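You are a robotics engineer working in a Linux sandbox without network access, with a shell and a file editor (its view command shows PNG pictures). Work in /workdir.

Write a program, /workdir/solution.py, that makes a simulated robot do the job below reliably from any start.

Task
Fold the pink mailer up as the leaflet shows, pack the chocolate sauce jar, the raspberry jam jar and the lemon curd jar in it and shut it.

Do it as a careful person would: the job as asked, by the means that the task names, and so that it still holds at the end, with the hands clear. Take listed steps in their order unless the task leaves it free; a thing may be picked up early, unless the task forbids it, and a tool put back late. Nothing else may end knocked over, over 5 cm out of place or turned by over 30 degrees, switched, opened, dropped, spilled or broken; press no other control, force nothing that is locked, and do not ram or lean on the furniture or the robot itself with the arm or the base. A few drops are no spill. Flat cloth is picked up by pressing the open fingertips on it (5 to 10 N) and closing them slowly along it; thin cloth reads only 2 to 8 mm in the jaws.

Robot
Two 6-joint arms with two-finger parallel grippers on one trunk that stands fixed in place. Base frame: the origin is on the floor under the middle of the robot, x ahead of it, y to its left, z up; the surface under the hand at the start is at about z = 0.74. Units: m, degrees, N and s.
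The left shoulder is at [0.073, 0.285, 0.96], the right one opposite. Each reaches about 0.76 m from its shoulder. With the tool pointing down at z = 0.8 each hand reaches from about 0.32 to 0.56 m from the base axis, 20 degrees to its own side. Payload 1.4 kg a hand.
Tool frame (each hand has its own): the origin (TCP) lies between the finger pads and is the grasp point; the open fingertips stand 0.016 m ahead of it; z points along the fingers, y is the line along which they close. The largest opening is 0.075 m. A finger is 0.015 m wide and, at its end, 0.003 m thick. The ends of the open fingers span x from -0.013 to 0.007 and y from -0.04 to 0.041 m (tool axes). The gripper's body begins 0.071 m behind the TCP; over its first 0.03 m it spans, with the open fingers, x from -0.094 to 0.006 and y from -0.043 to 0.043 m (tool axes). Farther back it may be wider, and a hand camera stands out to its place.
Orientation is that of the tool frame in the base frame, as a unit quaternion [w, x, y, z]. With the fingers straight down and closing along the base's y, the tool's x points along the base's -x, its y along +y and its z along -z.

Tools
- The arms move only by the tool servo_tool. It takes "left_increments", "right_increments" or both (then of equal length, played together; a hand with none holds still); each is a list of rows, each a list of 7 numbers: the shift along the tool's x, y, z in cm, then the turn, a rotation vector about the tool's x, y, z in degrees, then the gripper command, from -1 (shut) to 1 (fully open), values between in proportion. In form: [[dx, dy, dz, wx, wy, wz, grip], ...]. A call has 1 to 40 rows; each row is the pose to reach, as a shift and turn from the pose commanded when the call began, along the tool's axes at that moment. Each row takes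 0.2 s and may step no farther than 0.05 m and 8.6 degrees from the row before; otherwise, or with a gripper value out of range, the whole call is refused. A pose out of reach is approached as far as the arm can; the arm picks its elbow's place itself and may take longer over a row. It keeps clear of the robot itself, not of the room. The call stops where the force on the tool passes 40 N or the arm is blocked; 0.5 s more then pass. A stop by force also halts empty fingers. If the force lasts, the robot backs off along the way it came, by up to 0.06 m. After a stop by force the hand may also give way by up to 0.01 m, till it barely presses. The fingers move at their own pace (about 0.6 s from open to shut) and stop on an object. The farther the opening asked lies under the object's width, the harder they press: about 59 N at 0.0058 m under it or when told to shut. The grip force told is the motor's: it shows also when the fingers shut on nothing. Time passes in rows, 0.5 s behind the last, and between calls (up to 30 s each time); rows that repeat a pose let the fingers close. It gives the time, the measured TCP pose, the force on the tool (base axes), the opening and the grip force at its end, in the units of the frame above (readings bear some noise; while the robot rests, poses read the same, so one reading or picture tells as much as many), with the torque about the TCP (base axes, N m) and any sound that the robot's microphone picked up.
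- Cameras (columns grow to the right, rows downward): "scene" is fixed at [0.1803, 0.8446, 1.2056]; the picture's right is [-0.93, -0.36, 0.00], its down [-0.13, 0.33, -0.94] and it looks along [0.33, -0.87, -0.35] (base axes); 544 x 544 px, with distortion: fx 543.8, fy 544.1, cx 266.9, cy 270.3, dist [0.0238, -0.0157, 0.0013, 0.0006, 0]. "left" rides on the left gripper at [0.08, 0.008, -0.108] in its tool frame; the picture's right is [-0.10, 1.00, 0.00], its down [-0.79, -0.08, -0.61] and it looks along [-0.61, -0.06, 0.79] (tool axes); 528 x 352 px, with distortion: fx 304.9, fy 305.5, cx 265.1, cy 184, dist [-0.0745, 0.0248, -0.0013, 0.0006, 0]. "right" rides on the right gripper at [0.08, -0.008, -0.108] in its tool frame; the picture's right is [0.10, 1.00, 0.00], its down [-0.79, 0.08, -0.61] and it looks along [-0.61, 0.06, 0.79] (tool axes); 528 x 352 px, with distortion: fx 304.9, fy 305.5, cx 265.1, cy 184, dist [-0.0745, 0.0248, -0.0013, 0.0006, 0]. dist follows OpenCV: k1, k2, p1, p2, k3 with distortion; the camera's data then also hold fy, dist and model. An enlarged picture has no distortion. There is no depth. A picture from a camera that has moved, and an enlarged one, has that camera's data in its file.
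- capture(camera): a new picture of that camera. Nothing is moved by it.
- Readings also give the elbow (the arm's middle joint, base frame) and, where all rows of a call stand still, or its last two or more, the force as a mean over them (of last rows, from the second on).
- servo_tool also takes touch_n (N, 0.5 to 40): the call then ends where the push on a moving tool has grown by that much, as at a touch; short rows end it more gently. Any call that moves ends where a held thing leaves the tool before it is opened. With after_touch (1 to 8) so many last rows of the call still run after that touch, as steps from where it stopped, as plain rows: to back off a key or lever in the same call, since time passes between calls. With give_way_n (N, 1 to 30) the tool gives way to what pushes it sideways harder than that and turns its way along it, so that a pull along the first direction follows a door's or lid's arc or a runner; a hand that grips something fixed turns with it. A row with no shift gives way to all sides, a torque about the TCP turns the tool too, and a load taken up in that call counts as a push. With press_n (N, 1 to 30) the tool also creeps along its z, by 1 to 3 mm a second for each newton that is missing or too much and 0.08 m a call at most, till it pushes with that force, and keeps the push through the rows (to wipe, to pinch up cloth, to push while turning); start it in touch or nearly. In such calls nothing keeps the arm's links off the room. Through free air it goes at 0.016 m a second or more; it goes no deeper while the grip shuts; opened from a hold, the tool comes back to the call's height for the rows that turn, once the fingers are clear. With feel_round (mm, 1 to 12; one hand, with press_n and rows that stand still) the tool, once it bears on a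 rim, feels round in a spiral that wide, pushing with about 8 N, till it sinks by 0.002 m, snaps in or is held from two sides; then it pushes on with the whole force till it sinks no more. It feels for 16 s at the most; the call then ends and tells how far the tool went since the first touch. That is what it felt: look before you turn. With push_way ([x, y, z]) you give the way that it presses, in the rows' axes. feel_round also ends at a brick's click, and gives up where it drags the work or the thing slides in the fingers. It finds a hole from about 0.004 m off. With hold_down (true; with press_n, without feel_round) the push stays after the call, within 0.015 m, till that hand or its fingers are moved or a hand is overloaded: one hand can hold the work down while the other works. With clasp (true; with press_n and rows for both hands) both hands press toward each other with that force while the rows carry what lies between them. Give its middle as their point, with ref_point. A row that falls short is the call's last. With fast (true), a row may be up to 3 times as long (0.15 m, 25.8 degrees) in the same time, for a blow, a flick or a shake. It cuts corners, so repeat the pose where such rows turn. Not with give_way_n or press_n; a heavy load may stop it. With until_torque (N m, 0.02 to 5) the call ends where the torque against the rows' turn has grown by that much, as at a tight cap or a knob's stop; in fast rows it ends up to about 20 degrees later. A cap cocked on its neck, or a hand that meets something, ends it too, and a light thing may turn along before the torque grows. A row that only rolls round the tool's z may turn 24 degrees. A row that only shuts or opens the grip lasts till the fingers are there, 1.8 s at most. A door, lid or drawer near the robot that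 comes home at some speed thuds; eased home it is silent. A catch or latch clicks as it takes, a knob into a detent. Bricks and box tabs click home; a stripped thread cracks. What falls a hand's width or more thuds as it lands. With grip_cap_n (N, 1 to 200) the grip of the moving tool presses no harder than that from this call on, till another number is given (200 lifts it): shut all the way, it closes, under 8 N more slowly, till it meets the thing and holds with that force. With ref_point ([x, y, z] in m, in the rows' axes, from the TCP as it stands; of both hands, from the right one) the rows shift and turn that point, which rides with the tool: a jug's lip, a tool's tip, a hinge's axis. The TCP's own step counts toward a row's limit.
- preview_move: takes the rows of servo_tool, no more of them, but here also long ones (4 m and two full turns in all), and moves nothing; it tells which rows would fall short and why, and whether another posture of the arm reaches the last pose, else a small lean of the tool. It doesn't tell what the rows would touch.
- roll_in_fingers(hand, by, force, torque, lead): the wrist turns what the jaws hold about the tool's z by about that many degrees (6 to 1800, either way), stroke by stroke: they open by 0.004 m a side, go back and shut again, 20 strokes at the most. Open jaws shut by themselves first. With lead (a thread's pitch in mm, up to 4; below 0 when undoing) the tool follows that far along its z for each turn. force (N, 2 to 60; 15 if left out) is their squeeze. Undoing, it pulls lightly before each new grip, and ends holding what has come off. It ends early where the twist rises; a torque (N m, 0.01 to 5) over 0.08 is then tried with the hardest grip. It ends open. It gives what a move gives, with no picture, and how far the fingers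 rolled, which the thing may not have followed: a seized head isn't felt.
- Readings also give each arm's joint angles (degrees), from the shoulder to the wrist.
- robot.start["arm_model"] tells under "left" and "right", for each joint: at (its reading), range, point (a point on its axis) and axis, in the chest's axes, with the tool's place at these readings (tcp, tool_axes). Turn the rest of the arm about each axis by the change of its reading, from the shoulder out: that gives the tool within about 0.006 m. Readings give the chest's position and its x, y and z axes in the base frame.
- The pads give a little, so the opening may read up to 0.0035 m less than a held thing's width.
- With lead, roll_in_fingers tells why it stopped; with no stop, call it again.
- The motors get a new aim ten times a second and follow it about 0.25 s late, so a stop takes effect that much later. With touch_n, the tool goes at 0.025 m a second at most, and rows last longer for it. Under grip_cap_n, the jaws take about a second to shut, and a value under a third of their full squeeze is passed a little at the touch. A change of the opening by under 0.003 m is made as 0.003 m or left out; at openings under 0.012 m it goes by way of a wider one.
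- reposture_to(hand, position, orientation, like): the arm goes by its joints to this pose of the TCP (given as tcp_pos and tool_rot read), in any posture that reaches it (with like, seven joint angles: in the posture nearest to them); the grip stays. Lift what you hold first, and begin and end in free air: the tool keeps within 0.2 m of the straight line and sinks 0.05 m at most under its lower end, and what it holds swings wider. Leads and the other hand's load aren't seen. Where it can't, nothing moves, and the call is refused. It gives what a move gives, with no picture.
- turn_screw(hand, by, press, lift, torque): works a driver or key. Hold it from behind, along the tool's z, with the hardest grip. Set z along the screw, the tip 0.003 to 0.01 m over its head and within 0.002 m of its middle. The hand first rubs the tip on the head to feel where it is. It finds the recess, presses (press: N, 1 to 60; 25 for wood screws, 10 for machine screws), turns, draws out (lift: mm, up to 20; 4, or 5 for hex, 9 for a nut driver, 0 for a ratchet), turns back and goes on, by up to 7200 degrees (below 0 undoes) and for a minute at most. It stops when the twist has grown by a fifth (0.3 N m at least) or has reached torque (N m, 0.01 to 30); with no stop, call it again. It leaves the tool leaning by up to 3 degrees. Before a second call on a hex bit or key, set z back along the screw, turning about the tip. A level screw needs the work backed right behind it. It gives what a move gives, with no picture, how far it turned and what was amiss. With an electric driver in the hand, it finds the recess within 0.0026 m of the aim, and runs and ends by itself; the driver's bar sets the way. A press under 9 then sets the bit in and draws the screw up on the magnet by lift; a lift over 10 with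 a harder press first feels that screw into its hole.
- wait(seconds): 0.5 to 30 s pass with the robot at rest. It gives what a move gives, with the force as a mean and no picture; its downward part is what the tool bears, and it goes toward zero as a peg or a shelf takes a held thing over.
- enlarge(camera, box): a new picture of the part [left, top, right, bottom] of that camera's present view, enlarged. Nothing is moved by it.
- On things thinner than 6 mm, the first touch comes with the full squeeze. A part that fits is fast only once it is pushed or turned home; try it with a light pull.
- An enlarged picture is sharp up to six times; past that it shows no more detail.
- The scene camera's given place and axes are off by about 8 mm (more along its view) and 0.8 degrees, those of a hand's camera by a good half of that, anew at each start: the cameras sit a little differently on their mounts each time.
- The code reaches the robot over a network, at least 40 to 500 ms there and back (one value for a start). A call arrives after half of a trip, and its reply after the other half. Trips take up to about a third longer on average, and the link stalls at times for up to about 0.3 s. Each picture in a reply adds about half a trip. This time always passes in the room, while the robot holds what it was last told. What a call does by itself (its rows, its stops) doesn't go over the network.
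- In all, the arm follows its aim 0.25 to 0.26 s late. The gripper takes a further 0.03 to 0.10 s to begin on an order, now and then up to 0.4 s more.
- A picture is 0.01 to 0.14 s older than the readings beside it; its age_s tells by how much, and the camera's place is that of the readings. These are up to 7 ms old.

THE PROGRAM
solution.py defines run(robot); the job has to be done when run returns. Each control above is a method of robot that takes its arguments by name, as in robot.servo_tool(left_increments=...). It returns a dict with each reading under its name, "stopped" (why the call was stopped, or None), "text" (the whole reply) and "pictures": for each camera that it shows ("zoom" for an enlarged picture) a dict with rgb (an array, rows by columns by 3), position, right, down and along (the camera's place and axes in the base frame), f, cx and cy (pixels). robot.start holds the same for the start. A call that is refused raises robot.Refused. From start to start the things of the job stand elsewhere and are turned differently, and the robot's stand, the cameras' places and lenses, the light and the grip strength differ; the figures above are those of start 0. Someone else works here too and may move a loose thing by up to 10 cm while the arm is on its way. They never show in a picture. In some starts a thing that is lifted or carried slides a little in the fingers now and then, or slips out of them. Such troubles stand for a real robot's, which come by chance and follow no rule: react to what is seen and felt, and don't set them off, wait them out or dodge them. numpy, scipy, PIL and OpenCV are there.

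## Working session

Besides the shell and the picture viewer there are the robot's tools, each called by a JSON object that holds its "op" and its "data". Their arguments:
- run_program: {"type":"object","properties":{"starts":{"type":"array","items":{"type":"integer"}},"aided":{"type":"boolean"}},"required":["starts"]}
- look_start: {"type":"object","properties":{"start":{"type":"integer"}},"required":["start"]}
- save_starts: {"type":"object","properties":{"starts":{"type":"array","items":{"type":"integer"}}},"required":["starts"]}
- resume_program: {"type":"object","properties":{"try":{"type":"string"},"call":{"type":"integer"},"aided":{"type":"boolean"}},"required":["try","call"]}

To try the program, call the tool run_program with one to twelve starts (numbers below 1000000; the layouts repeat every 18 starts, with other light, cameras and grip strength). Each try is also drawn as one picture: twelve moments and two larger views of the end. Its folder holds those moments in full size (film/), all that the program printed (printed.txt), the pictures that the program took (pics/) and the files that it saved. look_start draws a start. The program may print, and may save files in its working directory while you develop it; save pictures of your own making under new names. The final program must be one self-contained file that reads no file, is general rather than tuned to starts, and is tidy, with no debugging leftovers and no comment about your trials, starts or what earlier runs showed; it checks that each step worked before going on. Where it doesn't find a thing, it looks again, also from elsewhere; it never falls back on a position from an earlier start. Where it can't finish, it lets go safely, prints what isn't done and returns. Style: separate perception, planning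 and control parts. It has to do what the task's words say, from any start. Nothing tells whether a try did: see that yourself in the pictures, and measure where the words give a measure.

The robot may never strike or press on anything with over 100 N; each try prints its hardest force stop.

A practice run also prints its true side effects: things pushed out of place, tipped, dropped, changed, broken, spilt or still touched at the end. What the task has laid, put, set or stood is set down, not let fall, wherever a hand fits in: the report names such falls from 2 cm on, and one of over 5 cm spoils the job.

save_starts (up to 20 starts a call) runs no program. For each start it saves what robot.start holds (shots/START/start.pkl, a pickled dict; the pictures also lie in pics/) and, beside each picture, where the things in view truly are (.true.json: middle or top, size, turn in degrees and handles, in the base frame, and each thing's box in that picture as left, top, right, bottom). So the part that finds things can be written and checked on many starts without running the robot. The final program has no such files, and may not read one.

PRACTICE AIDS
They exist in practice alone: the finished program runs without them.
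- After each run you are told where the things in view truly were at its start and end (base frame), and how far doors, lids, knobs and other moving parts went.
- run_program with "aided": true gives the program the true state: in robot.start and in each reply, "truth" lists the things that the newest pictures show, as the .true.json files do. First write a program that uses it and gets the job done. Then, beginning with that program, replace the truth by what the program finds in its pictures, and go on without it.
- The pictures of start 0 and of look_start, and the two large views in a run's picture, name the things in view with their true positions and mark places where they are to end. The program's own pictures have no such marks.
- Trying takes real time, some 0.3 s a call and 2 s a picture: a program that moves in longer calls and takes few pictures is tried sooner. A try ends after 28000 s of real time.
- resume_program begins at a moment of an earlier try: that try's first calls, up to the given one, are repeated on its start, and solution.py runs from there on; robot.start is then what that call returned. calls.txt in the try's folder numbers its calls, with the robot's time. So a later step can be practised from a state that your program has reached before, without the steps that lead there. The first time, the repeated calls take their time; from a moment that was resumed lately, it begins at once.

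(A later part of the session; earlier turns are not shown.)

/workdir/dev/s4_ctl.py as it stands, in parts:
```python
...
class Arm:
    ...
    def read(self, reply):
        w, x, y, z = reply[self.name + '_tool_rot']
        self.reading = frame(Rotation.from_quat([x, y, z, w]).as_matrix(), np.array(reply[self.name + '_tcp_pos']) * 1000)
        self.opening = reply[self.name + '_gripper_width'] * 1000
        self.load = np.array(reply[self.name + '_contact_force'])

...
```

```bash
cd /workdir && sed -n '1,3p;585,600p' runs/069_start17/calls.txt | cut -c1-150; grep "== CK" runs/061_start17/log.txt | cut -c1-70 | head -16; python3 - <<'EOF'
import re
L=open('/workdir/runs/069_start17/calls.txt').read().split('\n')
print(len(L))
EOF
ls -l --time-style=+%H:%M:%S -tr runs/061_start17 | awk '{print $6,$7}' | grep "ck_\|printed" | tr '\n' ' '
```

```text
1 3.1 s servo_tool
2 4.0 s servo_tool
3 4.3 s capture
585 1010.2 s servo_tool
586 1010.5 s capture
587 1012.6 s servo_tool
588 1013.8 s servo_tool
589 1015.1 s servo_tool
590 1018.5 s servo_tool
591 1020.3 s servo_tool
592 1021.8 s servo_tool
593 1023.2 s servo_tool
594 1024.5 s servo_tool
595 1025.8 s servo_tool
596 1027.3 s servo_tool
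597 1028.5 s servo_tool
598 1029.7 s servo_tool
599 1030.6 s servo_tool
600 1031.8 s servo_tool
== CK 51 calibrated t=82.6 (291 -8 -61) 
== CK 73 making room t=115.1 (291 -8 -61) 
== CK 93 making room t=143.6 (291 -8 -61) 
== CK 114 making room t=177.3 (291 -8 -61) 
== CK 145 moving the mailer t=222.4 (331 -21 -93) 
== CK 169 moving the mailer t=257.9 (338 -29 -115) 
== CK 192 moving the mailer t=290.8 (353 -30 -120) 
== CK 223 lifting the front wall t=390.4 (351 -35 -120) front:61
== CK 243 folding the front wall t=423.1 (357 -33 -120) front:77
== CK 304 folding the back wall t=536.6 (307 -17 -114) back:74 front:7
== CK 329 moving the mailer t=573.6 (353 44 -90) back:71 front:77
== CK 379 folding the right ears t=653.2 (355 44 -90) back:54 front:66
== CK 432 folding the left ears t=739.4 (351 45 -89) lbe:94 back:54 fr
== CK 466 raising the left outer wall t=793.8 (343 34 -90) low:45 lbe:
== CK 499 raising the right outer wall t=846.0 (334 44 -88) low:44 bac
== CK 517 moving the mailer t=874.3 (350 48 -91) low:44 back:62 front:
932
13:37:47 ck_51.pkl 13:38:48 ck_73.pkl 13:39:13 printed.txt 13:39:36 ck_93.pkl 13:40:35 ck_114.pkl 13:42:08 ck_145.pkl 13:43:21 ck_169.pkl 13:44:28 ck_192.pkl 13:48:19 ck_223.pkl 13:49:21 ck_243.pkl 13:53:50 ck_304.pkl 13:55:01 ck_329.pkl 13:58:01 ck_379.pkl 14:00:57 ck_432.pkl 14:03:07 ck_466.pkl 14:05:03 ck_499.pkl 14:06:04 ck_517.pkl 14:10:30 ck_583.pkl 14:14:06 ck_643.pkl 14:17:57 ck_699.pkl 
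```

```bash
cd /workdir && wc -l dev/*.py
```

```text
    74 dev/coll.py
    17 dev/data.py
    65 dev/dry.py
    16 dev/ev.py
    18 dev/evj.py
     5 dev/full.py
   113 dev/harness.py
    11 dev/mont.py
   384 dev/s1_geom.py
   355 dev/s2_see.py
   272 dev/s3_plan.py
   213 dev/s4_ctl.py
   575 dev/s5_job.py
     2 dev/sub.py
  2120 total
```

```bash
cd /workdir && cat dev/s5_job.py
```

```text
from s4_ctl import *

# ----------------------------------------------------------------------------------------------
# The job
# ----------------------------------------------------------------------------------------------
JARS = ('raspberry jam jar', 'chocolate sauce jar', 'lemon curd jar')
def cheat(*a): pass                                                                     # DEV
def checkpoint(*a): pass                                                                # DEV


class Unfinished(Exception):
    """A step failed however often it was tried."""


class Job:
    def __init__(self, robot):
        self.rig, self.mailer = Rig(robot), None
        self.jars, self.packed = {}, {}         # name -> place on the table; name -> place in the mailer's frame
        self.doubts, self.touched = set(), False
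        self.onlookers = set()

    # ---- Moving about ----

    def travel(self, paths, floor=0):
        """Go over everything on the table; a hand that has only been looking gets out of the way."""
        paths, self.onlookers = {side: MIDDLE.hand(side, *REST) for side in self.onlookers} | paths, set()
        things = [self.mailer.cloud() if self.mailer else np.zeros((0, 3)), *map(jar_cloud, self.jars.values())]
        self.rig.travel(paths, Skyline(np.concatenate(things), floor))

    def approach(self, paths, floor=0):
        """Travel to just short of the card; before the first touch after a survey, see that it still lies there."""
        self.travel(paths, floor)
        if not self.touched:
            self.touched = True
            self.rig.move({side: self.rig.arms[side].goal for side in paths})
            fit = Fit(self.without_jars([self.rig.look(side) for side in paths]), self.mailer).refined({}, (4, 4, 1.5))
            note('   glance %.2f %.2f %.0f' % (fit.agreement, fit.cover, fit.score), fit.mailer.place - self.mailer.place)

    def rest(self, *sides):
        self.travel({side: MIDDLE.hand(side, *REST) for side in sides}, 150)

    def look_from(self, stand, spots, sides=BOTH, floor=100):
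        views = []
        for spot in spots:
            self.travel({side: Goal(stand.hand(side, *spot), OPENING) for side in sides}, floor)
            self.rig.move({side: self.rig.arms[side].goal for side in sides})
            views += [self.rig.look(side) for side in sides]
        self.onlookers = set(sides)
        return views

    # ---- Looking ----

    def calibrate(self, views):
        """Find the blank, and from views of it the errors of both arms' joints and cameras; tells if they agree."""
        arms = self.rig.arms
        self.mailer = Mailer(search_mailer(views, {}, (380, 0, -90), (190, 260, 63)))
        self.rest(*BOTH)
        stand, shots, mount_fits = Mailer(np.clip(self.mailer.place, (320, -60, -90), (370, 60, -90))), [], {}
        for side, arm in arms.items():
            for spot in CALIBRATION_VIEWS:
                shots.append((side, *self.look_from(stand, [spot], [side], 90), arm.angles - arm.offset))
            mount_fits[side] = fit_mount([view for s, view, _ in shots if s == side], arm.nominal_mount)
            self.rest(side)
        for _ in range(2):
            sightings = [(side, angles, *found) for side, view, angles in shots if (found := locate_camera(view, self.mailer))]
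            if min(sum(s[0] == side for s in sightings) for side in BOTH) < 2:
                return False
            offsets, mounts, self.mailer, errors = solve_calibration(
                sightings, {side: arm.nominal_mount for side, arm in arms.items()}, mount_fits, self.mailer)
            note('calibration', errors, self.mailer.place)
            for side, view, angles in shots:
                view.camera = arm_chain(side, angles + offsets[side])[0] @ mounts[side]
        if len(errors) < 9 or errors.max() > 5:
            return False
        for side, arm in arms.items():
            arm.offset, arm.mount = offsets[side], mounts[side]
        cheat(self, 'frame')                                                            # DEV
        return True

    def find_blank(self):
        views = [self.rig.look(side, self.rig.robot.start) for side in BOTH]
        for spots in (OVERVIEWS[:1], OVERVIEWS[:2], OVERVIEWS):
            if self.calibrate(views + self.look_from(MIDDLE, spots, floor=200)):
                return
            views = []
        raise Unfinished('finding the mailer')

    def without_jars(self, views):
        for place in [*self.jars.values(), *(apply(self.mailer.pose, (*spot, 0))[:2] for spot in self.packed.values())]:
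            for view in views:
                view.hide(apply(inverse(view.camera), jar_cloud(place)))
        return views

    def survey(self):
        """Look where the mailer lies and how its creases stand."""
        for spots in (LOOKOUTS, OVERVIEWS[:2], LOOKOUTS):
            views = self.look_from(lookout(self.mailer), spots)
            fit = recognise(self.without_jars(views), self.mailer, self.doubts)
            note('   survey %.2f %.2f' % (fit.agreement, fit.cover))
            self.mailer = fit.mailer
            if fit.sound and spots is LOOKOUTS:
                self.doubts, self.touched = set(), False
                cheat(self, 'mailer')                                                   # DEV
                return
        raise Unfinished('finding the mailer')

    def find_jars(self):
        """Look for every jar that is not packed."""
        views, missing = [], [name for name in JARS if name not in self.packed]
        for spots in JAR_LOOKOUTS:
            views += self.look_from(MIDDLE, spots)
            found = {name: place for name in missing if (place := find_jar(views, name)) is not None}
            self.jars.update(found)
            missing = [name for name in missing if name not in found]
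            if not missing:
                return
        raise Unfinished('finding the ' + ' and the '.join(missing))

    def check_packing(self):
        """Look into the box, and for the jars that are not in it."""
        views = self.look_from(lookout(self.mailer), [INSIDE_VIEW])
        inside = {name: find_jar(views, name, self.mailer.place[:2], (150, 150), .3) for name in JARS}
        self.survey()
        for name, place in inside.items():
            self.packed.pop(name, None)
            spot = None if place is None else self.mailer.local(LEFT, (*place, TABLE))[:2]
            if spot is not None and (np.abs(spot) < (82, 42)).all():
                self.packed[name] = spot
                self.jars.pop(name, None)
        if len(self.packed) < len(JARS):
            self.find_jars()

    def expect(self, angles):
        self.mailer = self.mailer.but(angles)
        self.doubts |= set(angles)

    # ---- Taking hold of the card ----

    def hold(self, side, how):
        spot, jaw, force = how
        pose = self.mailer.hand(side, *spot, HEEL)
        self.approach({side: Goal(shifted(pose, 70 * UP), jaw)}, 80)
        self.rig.press({side: pose}, force, jaw)
        rep(side, 'hold')

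    def pinch(self, side, pose, jaw, what):
        rig = self.rig
        self.approach({side: Goal(backed(pose, 60), jaw)}, 80)
        rig.reach({side: pose}, step=20, within=2.5)
        rig.grip(side, 0, 60)
        rep(side, 'pinched ' + what)
        if not 1.2 < rig.arms[side].opening < 5:
            raise Trouble(f'the {what} is not in the fingers')

    def pinch_front(self, side, x=-65, pitch=25):
        angle = self.mailer.angles['front']
        self.pinch(side, front_pinch(side, self.mailer, x, (angle + max(angle, 88)) / 2, pitch=pitch).pose, 40, 'front wall')

    def hold_front(self, side, down=6):
        self.pinch_front(side)
        self.rig.move({side: front_pinch(side, self.mailer, -65, 90, 32, 25, down)}, swing=5, hold=1)
        self.expect({'front': 90})

    def hold_ears(self, side):
        rig, m = self.rig, self.mailer
        back = min(m.angles['back'], 75)
        self.approach({side: ear_press(side, m, back, rise=60)})
        rig.reach({side: ear_press(side, m, back, rise=12)}, step=20, within=2)
        self.expect({'front': 90, 'back': 90})
        rig.move({side: [ear_press(side, m, back), ear_press(side, m, back, 5)]}, step=5, hold=1)
        rep(side, 'on ears', at=(-19, 0, 0))
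        for angle in stations(back + 8, 92, 9):
            rig.follow(side, ear_press(side, m, angle, 6), .4, step=8, grip_cap_n=15, hold=1)
            rep(side, 'ears %d' % angle, at=(-19, 0, 0))
        rig.move({side: ear_press(side, m, 92, 12)}, step=8, hold=1)
        rep(side, 'ears held', at=(-19, 0, 0))

    def hold_tuck(self, side):
        m = self.mailer
        lid = m.angles['lid']
        tuck = max(m.angles['tuck'], 4 - lid)
        offset = m.vector(side, (0, .45 * (tuck - m.angles['tuck']), 0))
        self.pinch(side, shifted(tuck_pinch(side, m, lid, tuck).pose, offset), 60, 'tuck')
        self.expect({'lid': -20, 'tuck': max(tuck, 24)})
        self.rig.move({side: tuck_pinch(side, m, -20, max(tuck, 24), 0, 5)}, hold=1)

    # ---- Moving the mailer ----

    def bring(self, station, within=(18, 25, 7)):
        move = self.carry if self.angle('front') > 60 else self.drag
        self.ensure('moving the mailer', lambda: (np.abs(self.mailer.place - station.place) < within).all(),
                    lambda: move(station.place), tries=6)

    def drag(self, place, force=5):
        rig, way = self.rig, place - self.mailer.place
        place = self.mailer.place + way / np.ceil((norm(way[:2]) + 3.5 * abs(way[2])) / 200)
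        ways = {side: drag_poses(side, self.mailer, place) for side in BOTH}
        self.approach({side: Goal(shifted(ways[side][0], 50 * UP), 0) for side in BOTH}, 80)
        rig.press({side: ways[side][0] for side in BOTH}, force)
        self.mailer = self.mailer.at(place)
        for k in (1, 2, 3, 4, 5, 5):
            goals = {}
            for side, arm in rig.arms.items():
                way = (ways[side][k] - arm.pose)[:3, 3] * (1, 1, 0)
                arm.learn(.5)
                goals[side] = Goal(ways[side][k], force=force * (.4 * way / max(norm(way), 4) - UP))
            rig.move(goals, step=12)
        rig.lift_off(*BOTH, by=80)

    def carry(self, place, x=-55):
        side = max(BOTH, key=lambda s: min(ease(s, front_pinch(s, m, x, 88).pose, 40) for m in (self.mailer, self.mailer.at(place))))
        self.pinch_front(side, x, 18)
        self.slide(place, side, x)
        self.rig.let_go(side)

    def slide(self, place, side, x):
        stops = [self.mailer.at(p) for p in np.linspace(self.mailer.place, place, 5)]
        self.mailer = stops[-1]
        self.rig.reach({side: [front_pinch(side, m, x, 88) for m in stops]}, step=12, swing=4, within=2)

    # ---- Front and back walls ----

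    def flip_front(self, side=RIGHT):
        """Lift the flat front wall by its edge with one pad while the other fingertip stands in its crease."""
        self.bring(SLANTED, (9, 12, 4))
        rig, arm, m = self.rig, self.rig.arms[side], self.mailer
        self.expect({'front': sprung(112)})

        def stance(*how, **more):
            return flip_goal(side, m, *how, **more)
        wide, lifted = 74, m.angles['front'] > 20
        self.approach({side: stance(-2.5, wide, wide, rise=90)})
        rig.reach({side: stance(-2.5, wide, wide, rise=8)}, step=20)
        rig.move({side: stance(-2.5, wide, wide, rise=-2)}, step=5)
        for _ in range(6):
            press, jaw = 14 if lifted else 20, 43
            rig.move({side: stance(-2.5, wide, wide, press, 0, .35)}, step=12, swing=5, hold=1)
            rig.move({side: [stance(-2.5, 69, j, press, 4, .7) for j in np.linspace(wide - 4, jaw, 7)]}, grip_cap_n=10, hold=2)
            if lifted:
                rig.grip(side, jaw := 0, 14)
            rep(side, 'closed', at=finger_tip(1, arm.opening))
            grasp = arm.opening + 2
            if grasp > jaw + 10:
                rig.move({side: [stance(roll, grasp, jaw, *lookup({15: (press, 4), 38: (12, -1), 65: (10, -2.5)}, roll))
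                                 for roll in np.linspace(2, 52, 6)]}, swing=6, grip_cap_n=15)
                lifted |= arm.opening > jaw + 4
                rep(side, 'rolled', at=finger_tip(1, arm.opening))
            if arm.opening < (20 if jaw else 42):
                break
            rig.move({side: [stance(18, grasp, jaw, 12), stance(18, wide - 2, wide - 2, 12)]}, swing=5, hold=1)
        else:
            raise Trouble('the front wall would not lift')
        rig.move({side: front_pinch(side, m, 25, 90, 5, down=8)}, grip_cap_n=60, hold=2)
        rep(side, 'pinched')
        rig.move({side: [front_pinch(side, m, 25, angle, 5, down=down) for angle, down in ((112, 7), (90, 5), (62, 0))]}, swing=5)
        rig.let_go(side, 24)

    def fold_front(self, side=RIGHT):
        rig, m = self.rig, self.mailer
        self.pinch_front(side, 25, 18)
        self.expect({'front': sprung(145)} | {part(s, 'front ear'): -6 for s in BOTH})
        rig.move({side: [front_pinch(side, m, 25, angle, down=6) for angle in stations(m.angles['front'], 120, 15)]}, swing=6)
        for angle in (135, 150):
            rig.move({side: front_pinch(side, m, 25, angle, down=7)}, swing=5, hold=1)
            rep(side, 'overbent')
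        rig.move({side: [front_pinch(side, m, 25, angle, down=down) for angle, down in ((130, 5), (105, 3), (88, 1))]}, swing=6)
        rig.let_go(side)

    def break_back(self, side=RIGHT, x=-55):
        """Break the back crease by lifting the base while the back wall is held down."""
        rig = self.rig
        self.pinch_front(side, x, 18)
        self.slide(CREASING.place, side, x)
        m = self.mailer
        self.hold(-side, ON_BACK_WALL)
        self.expect({'back': 15})

        def lifted(angle, force=0):
            goal = front_pinch(side, m.but({'base': angle}), x, 86)
            return Goal(goal.pose, 0, m.vector(side, (0, *(force * polar(90 - angle)))), goal.at)
        rig.sweep(side, [lifted(a, 2) for a in np.linspace(12, 46, 4)], [lifted(a) for a in (36, 28, 20)])
        rig.withdraw(-side, 30)
        rig.move({side: [lifted(12), lifted(0, -1)]}, step=12)
        rig.let_go(side)

    def fold_back(self, side=RIGHT, top=150):
        """Hook the far end of the lid, swing it over and press the back wall down after it."""
        if self.angle('back') < 10:
            self.break_back(side)
        self.hold(-side, ON_FLAP)
        rig, m = self.rig, self.mailer.but({'base': 0})
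        rest = m.angles['back']
        path = hook_path(side, m, back_goal(side, m, rest - 6), 6)
        self.travel({side: path[0]})
        rig.reach({side: path[1:]}, step=20, within=3)
        self.expect({'base': 0, 'back': sprung(145), 'lid': m.angles['lid']})
        angles = [a for a in (*range(20, 101, 16), 104, 107, 110, 121, 132, 142, top) if a > rest]
        rig.sweep(side, [back_goal(side, m, a, ramp(a - rest, -10, 40)) for a in angles],
                  [back_goal(side, m, a) for a in (140, 125, 110, 107, 104, 100, 84, 66)], .6)
        rig.move({side: shifted(rig.arms[side].goal.pose, m.vector(side, (-45, 0, 60)))})
        rig.withdraw(-side)

    # ---- Ears and side walls ----

    def bend(self, side, name, top, lead=16):
        """Push one panel over to the top angle with the shut fingers."""
        rig, m = self.rig, self.mailer
        rest, way = m.angle(side, name), np.sign(top)
        first = push_goal(side, m, name, rest - way * lead).pose
        self.travel({side: Goal(backed(first, 70), 0)})
        rig.reach({side: first}, step=20, within=2.5)
        self.expect({named(side, name): sprung(top)})
        if 'ear' in name:
            m = m.but({name.split()[0]: 74})
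        rig.sweep(side, [push_goal(side, m, name, a, ramp(way * (a - rest), -10, 20)) for a in stations(rest + way * 5, top, 19)],
                  [push_goal(side, m, name, a) for a in stations(top - way * 10, sprung(top) - way * lead, 15)])
        rig.withdraw(side)

    def fold_ears(self, side):
        self.bring(HOME)
        self.hold(-side, ON_FLAP)
        for name in ('back ear', 'front ear'):
            if self.mailer.angle(side, name) < 82:
                self.bend(side, name, 172)
        self.expect({'front': 74, 'back': 62})
        self.rig.withdraw(-side)

    def raise_flap(self, side):
        """Tilt the mailer by its front wall, get a finger under the side flap and crease it."""
        self.bring(HOME)
        rig, m = self.rig, self.mailer
        self.pinch_front(-side)
        held = front_pinch(-side, m, -65, 89, 32, 25)
        above, beside, under = hook_path(side, m, side_goal(side, m, 14), 8)
        self.travel({side: above}, 100)
        rig.reach({-side: [held, shifted(held.pose, 45 * UP)], side: beside}, step=15, within=2.5)
        rig.reach({side: under}, step=15, within=3)
        self.expect({'front': 85, part(side, 'outer wall'): 45})
        rig.move({-side: [held, Goal(held.pose, 0, -5 * UP, held.at)], side: side_goal(side, m, 22)}, step=10, hold=1)
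        rig.sweep(side, [side_goal(side, m, a, 1) for a in stations(35, 117, 16)], [side_goal(side, m, a) for a in (100, 84, 66, 50)])
        rig.move({side: shifted(rig.arms[side].goal.pose, m.vector(side, (-25, 0, 50)))})
        rig.let_go(-side)

    def roll_wall(self, side):
        """Fold the side flap up, over the ears and down inside, and press its tabs home."""
        self.bring(HOME)
        rig, arm = self.rig, self.rig.arms[side]
        first = not self.locked(-side)
        (self.hold_ears if first else self.hold_front)(-side)
        m = self.mailer
        outer, *curl = (m.angle(side, name) for name in SIDE_CREASES)
        stroke, upright, onward = (wall_prop, 94, 215) if sum(curl) > 45 else (side_goal, 117, 130)
        path = hook_path(side, m, stroke(side, m, max(outer - 15, 14)), 8)
        self.travel({side: path[0]})
        rig.reach({side: path[1:]}, within=3)
        self.expect({part(side, name): 90 for name in SIDE_CREASES})
        rig.sweep(side, [stroke(side, m, a, 1) for a in stations(max(outer, 30), upright, 16)])
        for fold in stations(onward, 250, 12):
            rig.follow(side, side_goal(side, m, fold, 2 * (fold < 205)), .5, step=10, grip_cap_n=15)
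            rep(side, 'roll %d' % fold, 2, at=finger_tip(-1, arm.opening))
        self.seat_wall(side)
        rig.grip(side, OPENING)
        rig.lift_off(side, by=75)
        (rig.lift_off if first else rig.let_go)(-side)

    def seat_wall(self, side):
        """With the palm on the doubled wall, squeeze it so that its tabs slide into the slots; then press them home."""
        rig, arm, m = self.rig, self.rig.arms[side], self.mailer
        arm.trim, clicks = np.zeros(6), rig.clicks
        rig.move({side: wall_clamp(side, m, 30, 17, 40)}, step=4, swing=3)
        for press in (5, 8, 3):
            rig.move({side: wall_clamp(side, m, 30, 23)}, step=4, swing=3, hold=1)
            rep(side, 'tilted', at=HEEL)
            rig.grip(side, 15)
            rig.grip(side, 19)
            rep(side, 'narrow', at=HEEL)
            rig.move({side: [wall_clamp(side, m, 19, 15), wall_clamp(side, m, 19, 15, down=press)]}, step=4, hold=1)
            rep(side, 'palm', at=HEEL)
            rig.grip(side, 0, 50)
            rep(side, 'shut', at=HEEL)
            if arm.opening > 20:
                raise Trouble('the inner wall is jammed')
            rig.grip(side, 19)
            rig.move({side: wall_clamp(side, m, 19, 12, down=20)}, step=4, hold=2)
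            rep(side, 'home', at=HEEL)
            if rig.clicks >= clicks + 2:
                return
        raise Trouble('the tabs did not click')

    def locked(self, side):
        return sum(self.angle(name, side) for name in SIDE_CREASES) > 255

    # ---- Jars ----

    def take_jar(self, name):
        rig, place = self.rig, self.jars[name]
        side = jar_side(place)
        others = [other for key, other in self.jars.items() if key != name]
        pose = jar_grasp(side, place, others)
        self.travel({side: Goal(shifted(pose, 70 * UP), OPENING)}, 60)
        rig.move({side: rig.arms[side].goal})
        seen = find_jar([rig.look(side)], name, place, (24, 24), .22)
        if seen is None or norm(seen - place) > 25:
            raise Trouble(f'the {name} has been moved')
        pose = shifted(pose, (*(seen - place), 0))
        rig.reach({side: pose}, step=15, within=2.5)
        rig.grip(side, 0, 30)
        rep(side, 'took ' + name, at=(0, 0, 0))
        if not 37 < rig.arms[side].opening < 47:
            raise Trouble(f'the {name} is not in the fingers')
        rig.arms[side].laden = True
        del self.jars[name]
        rig.move({side: shifted(pose, 15 * UP)}, step=10)
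        return side, pose

    def set_jar(self, side, name, pose, jaw):
        rig, arm = self.rig, self.rig.arms[side]
        self.jars[name] = pose[:2, 3]
        rig.move({side: shifted(pose, 9 * UP)}, step=15, hold=1)
        rig.settle([side], 1.5)
        rig.move({side: Goal(pose, force=-3 * UP, at=(0, 0, 0))}, step=4, hold=1)
        rep(side, 'set ' + name, at=(0, 0, 0))
        arm.laden = False
        rig.move({side: [pose, Goal(pose, jaw)]}, hold=2)
        rig.move({side: shifted(pose, 75 * UP)}, step=12)

    def in_the_way(self):
        room = needed_room(self.mailer)
        spots = {name: parking_spot(place, [p for key, p in self.jars.items() if key != name], room) for name, place in self.jars.items()}
        return {name: spot for name, spot in spots.items() if spot is not None and norm(spot - self.jars[name]) > 15}

    def park_jar(self):
        name, spot = next(iter(self.in_the_way().items()))
        side, pose = self.take_jar(name)
        pose = jar_grasp(side, spot, self.jars.values(), [pitch_of(pose)])
        self.travel({side: shifted(pose, 15 * UP)}, 10)
        self.set_jar(side, name, pose, OPENING)

    def pack_jar(self, name, slot):
        self.bring(HOME)
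        rig, m = self.rig, self.mailer
        side, pose = self.take_jar(name)
        slot = free_slot(slot, self.packed.values())
        pose = m.hand(side, (-side * slot[0], slot[1], GRIP_HEIGHT + CARD), 0, pitch_of(pose), at=(0, 0, 0))
        self.travel({side: shifted(pose, m.vector(side, (-165 + side * slot[0], -10, 15)))}, 10)
        rig.move({side: [shifted(pose, m.vector(side, (-155 + side * slot[0], -5, 80))), shifted(pose, 80 * UP)]}, step=25)
        rig.settle([side], 2)
        self.set_jar(side, name, pose, 54)

    # ---- Lid ----

    def lean_lid(self, side=LEFT):
        self.bring(HOME)
        self.hold_front(-side, 8)
        self.bend(side, 'lid', -52, 12)
        self.rig.let_go(-side)

    def fold_wing(self, side):
        self.bring(HOME)
        self.hold_tuck(-side)
        self.bend(side, 'wing', 174, 18)
        self.rig.let_go(-side)

    def fold_tuck(self, side=LEFT, top=100):
        self.bring(HOME)
        rig, m = self.rig, self.mailer
        self.hold_tuck(side)
        self.expect({'tuck': sprung(top)})
        for tuck in stations(45, top, 20):
            rig.follow(side, tuck_pinch(side, m, -24, tuck, 0, 3), .5, swing=6)
        rep(side, 'tuck')
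        rig.arms[side].trim = np.zeros(6)
        rig.move({side: [tuck_pinch(side, m, -20, tuck) for tuck in stations(top - 10, sprung(top), 15)]}, swing=6)
        rig.let_go(side)

    def shut(self, side=LEFT, top=122, low=46):
        """Lower the lid, curl the tuck in behind the front wall and press the lid down."""
        self.bring(HOME, (14, 25, 6))
        rig, arm, m = self.rig, self.rig.arms[side], self.mailer
        lid, tuck = m.angles['lid'], m.angles['tuck']
        first = straddle(side, m, lid - 2, tuck - 5, wide=OPENING).pose
        self.approach({side: Goal(shifted(first, 30 * UP), OPENING)})
        rig.reach({side: first}, step=15, within=2.5)
        self.expect({'lid': low, 'tuck': 70})
        for angle in stations(min(lid + 8, low), low, 12):
            rig.follow(side, straddle(side, m, angle, np.interp(angle, (lid, lid + 30), (tuck, 70)), 0, 2.5, OPENING), .5, step=10)
        rep(side, 'lowered', at=finger_tip(-1, arm.opening))
        self.travel({-side: Goal(backstop(-side, m, 72, 70), OPENING)})
        rig.reach({-side: [backstop(-side, m, 72, 10), backstop(-side, m, 58, 8)]}, step=15, within=2)
        rig.press({-side: backstop(-side, m, 58, 0)}, 14, OPENING)
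        arm.trim = np.zeros(6)
        for angle in stations(80, top, 11):
            rig.follow(side, straddle(side, m, low + 2, angle, np.interp(angle, (70, 105), (1, 4)), 3), .6, step=10, grip_cap_n=25, hold=1)
            rep(side, 'tuck %d' % angle, 2, at=finger_tip(-1, arm.opening))
        for angle in (56, 62, 68):
            rig.follow(side, straddle(side, m, angle, top - 4, 3, 4), .5, step=10, hold=1)
            rep(side, 'lid %d' % angle, at=finger_tip(-1, arm.opening))
        self.expect({'lid': 90, 'tuck': 90})
        for step in ((71, 30, 42, 4), (73, 16, 42, 4), (75, 4, 48, 4), (82, -4, 58, 5), (90, -6, 62, 7), (92, -6, 62, 12)):
            rig.follow(side, lid_press(side, m, *step), .3, step=8, hold=1)
            rep(side, 'press %d' % step[0], 2, at=finger_tip(1, arm.opening))
        rig.lift_off(side)
        rig.lift_off(-side, by=90)

    # ---- Sequence ----

    def release(self):
        """Let go of everything gently and draw both hands back."""
        rig = self.rig
        for side, arm in rig.arms.items():
            try:
                arm.trim, pose = np.zeros(6), arm.pose
                if arm.laden and arm.opening > 30:
                    rig.move({side: shifted(pose, UP * (TABLE + GRIP_HEIGHT - pose[2, 3]))}, step=6, hold=1)
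                arm.laden = False
                rig.move({side: Goal(arm.pose, min(arm.opening + 22, OPENING))}, step=8, hold=2)
                if self.mailer and Skyline(self.mailer.cloud(), 60).lack(side, arm.pose, arm.opening) > 0:
                    rig.withdraw(side)
            except Trouble as trouble:
                note('release', trouble)

    def ensure(self, what, done, act, look=None, tries=3):
        """Act, and look at the outcome, until it is done."""
        for attempt in range(tries + 1):
            if done():
                return
            if attempt == tries:
                raise Unfinished(what)
            note('--', what, attempt)
            try:
                act()
            except Trouble as trouble:
                print(f'{what}: {trouble}')
                note('TROUBLE', trouble)
                self.release()
            (look or self.survey)()
            checkpoint(self, what)

    def angle(self, name, side=LEFT):
        return self.mailer.angle(side, name)

    def prepare(self):
        self.find_blank()
        self.find_jars()
        checkpoint(self, 'calibrated')
        self.ensure('making room', lambda: not self.in_the_way(), self.park_jar, self.find_jars, 6)
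        self.survey()

    def fold_walls(self):
        self.ensure('lifting the front wall', lambda: self.angle('front') > 45, self.flip_front)
        self.ensure('folding the front wall', lambda: self.angle('front') > 76, self.fold_front)
        self.ensure('folding the back wall', lambda: self.angle('back') > 66, self.fold_back)

    def turn_in_ears(self):
        for side in (RIGHT, LEFT):
            self.ensure('folding the ' + part(side, 'ears'), lambda: min(self.angle(n, side) for n in ('front ear', 'back ear')) > 82,
                        lambda: self.fold_ears(side))

    def fold_sides(self):
        for side in (LEFT, RIGHT):
            self.ensure('raising the ' + part(side, 'outer wall'), lambda: self.angle('outer wall', side) > 28, lambda: self.raise_flap(side))
        for side in (RIGHT, LEFT):
            self.ensure('locking the ' + part(side, 'inner wall'), lambda: self.locked(side), lambda: self.roll_wall(side))

    def pack(self):
        self.ensure('opening the lid', lambda: self.angle('lid') < -12, self.lean_lid)
        self.find_jars()
        for name, slot in zip(sorted(JARS, key=lambda name: -self.jars[name][1]), SLOTS):
            self.ensure('packing the ' + name, lambda: name in self.packed, lambda: self.pack_jar(name, slot), self.check_packing, 4)

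    def close(self):
        for side in BOTH:
            self.ensure('folding the ' + part(side, 'wing'), lambda: self.angle('wing', side) > 84, lambda: self.fold_wing(side))
        self.ensure('folding the tuck', lambda: self.angle('tuck') > 42, self.fold_tuck)
        self.ensure('shutting the lid', lambda: self.angle('lid') > 85, self.shut)
```

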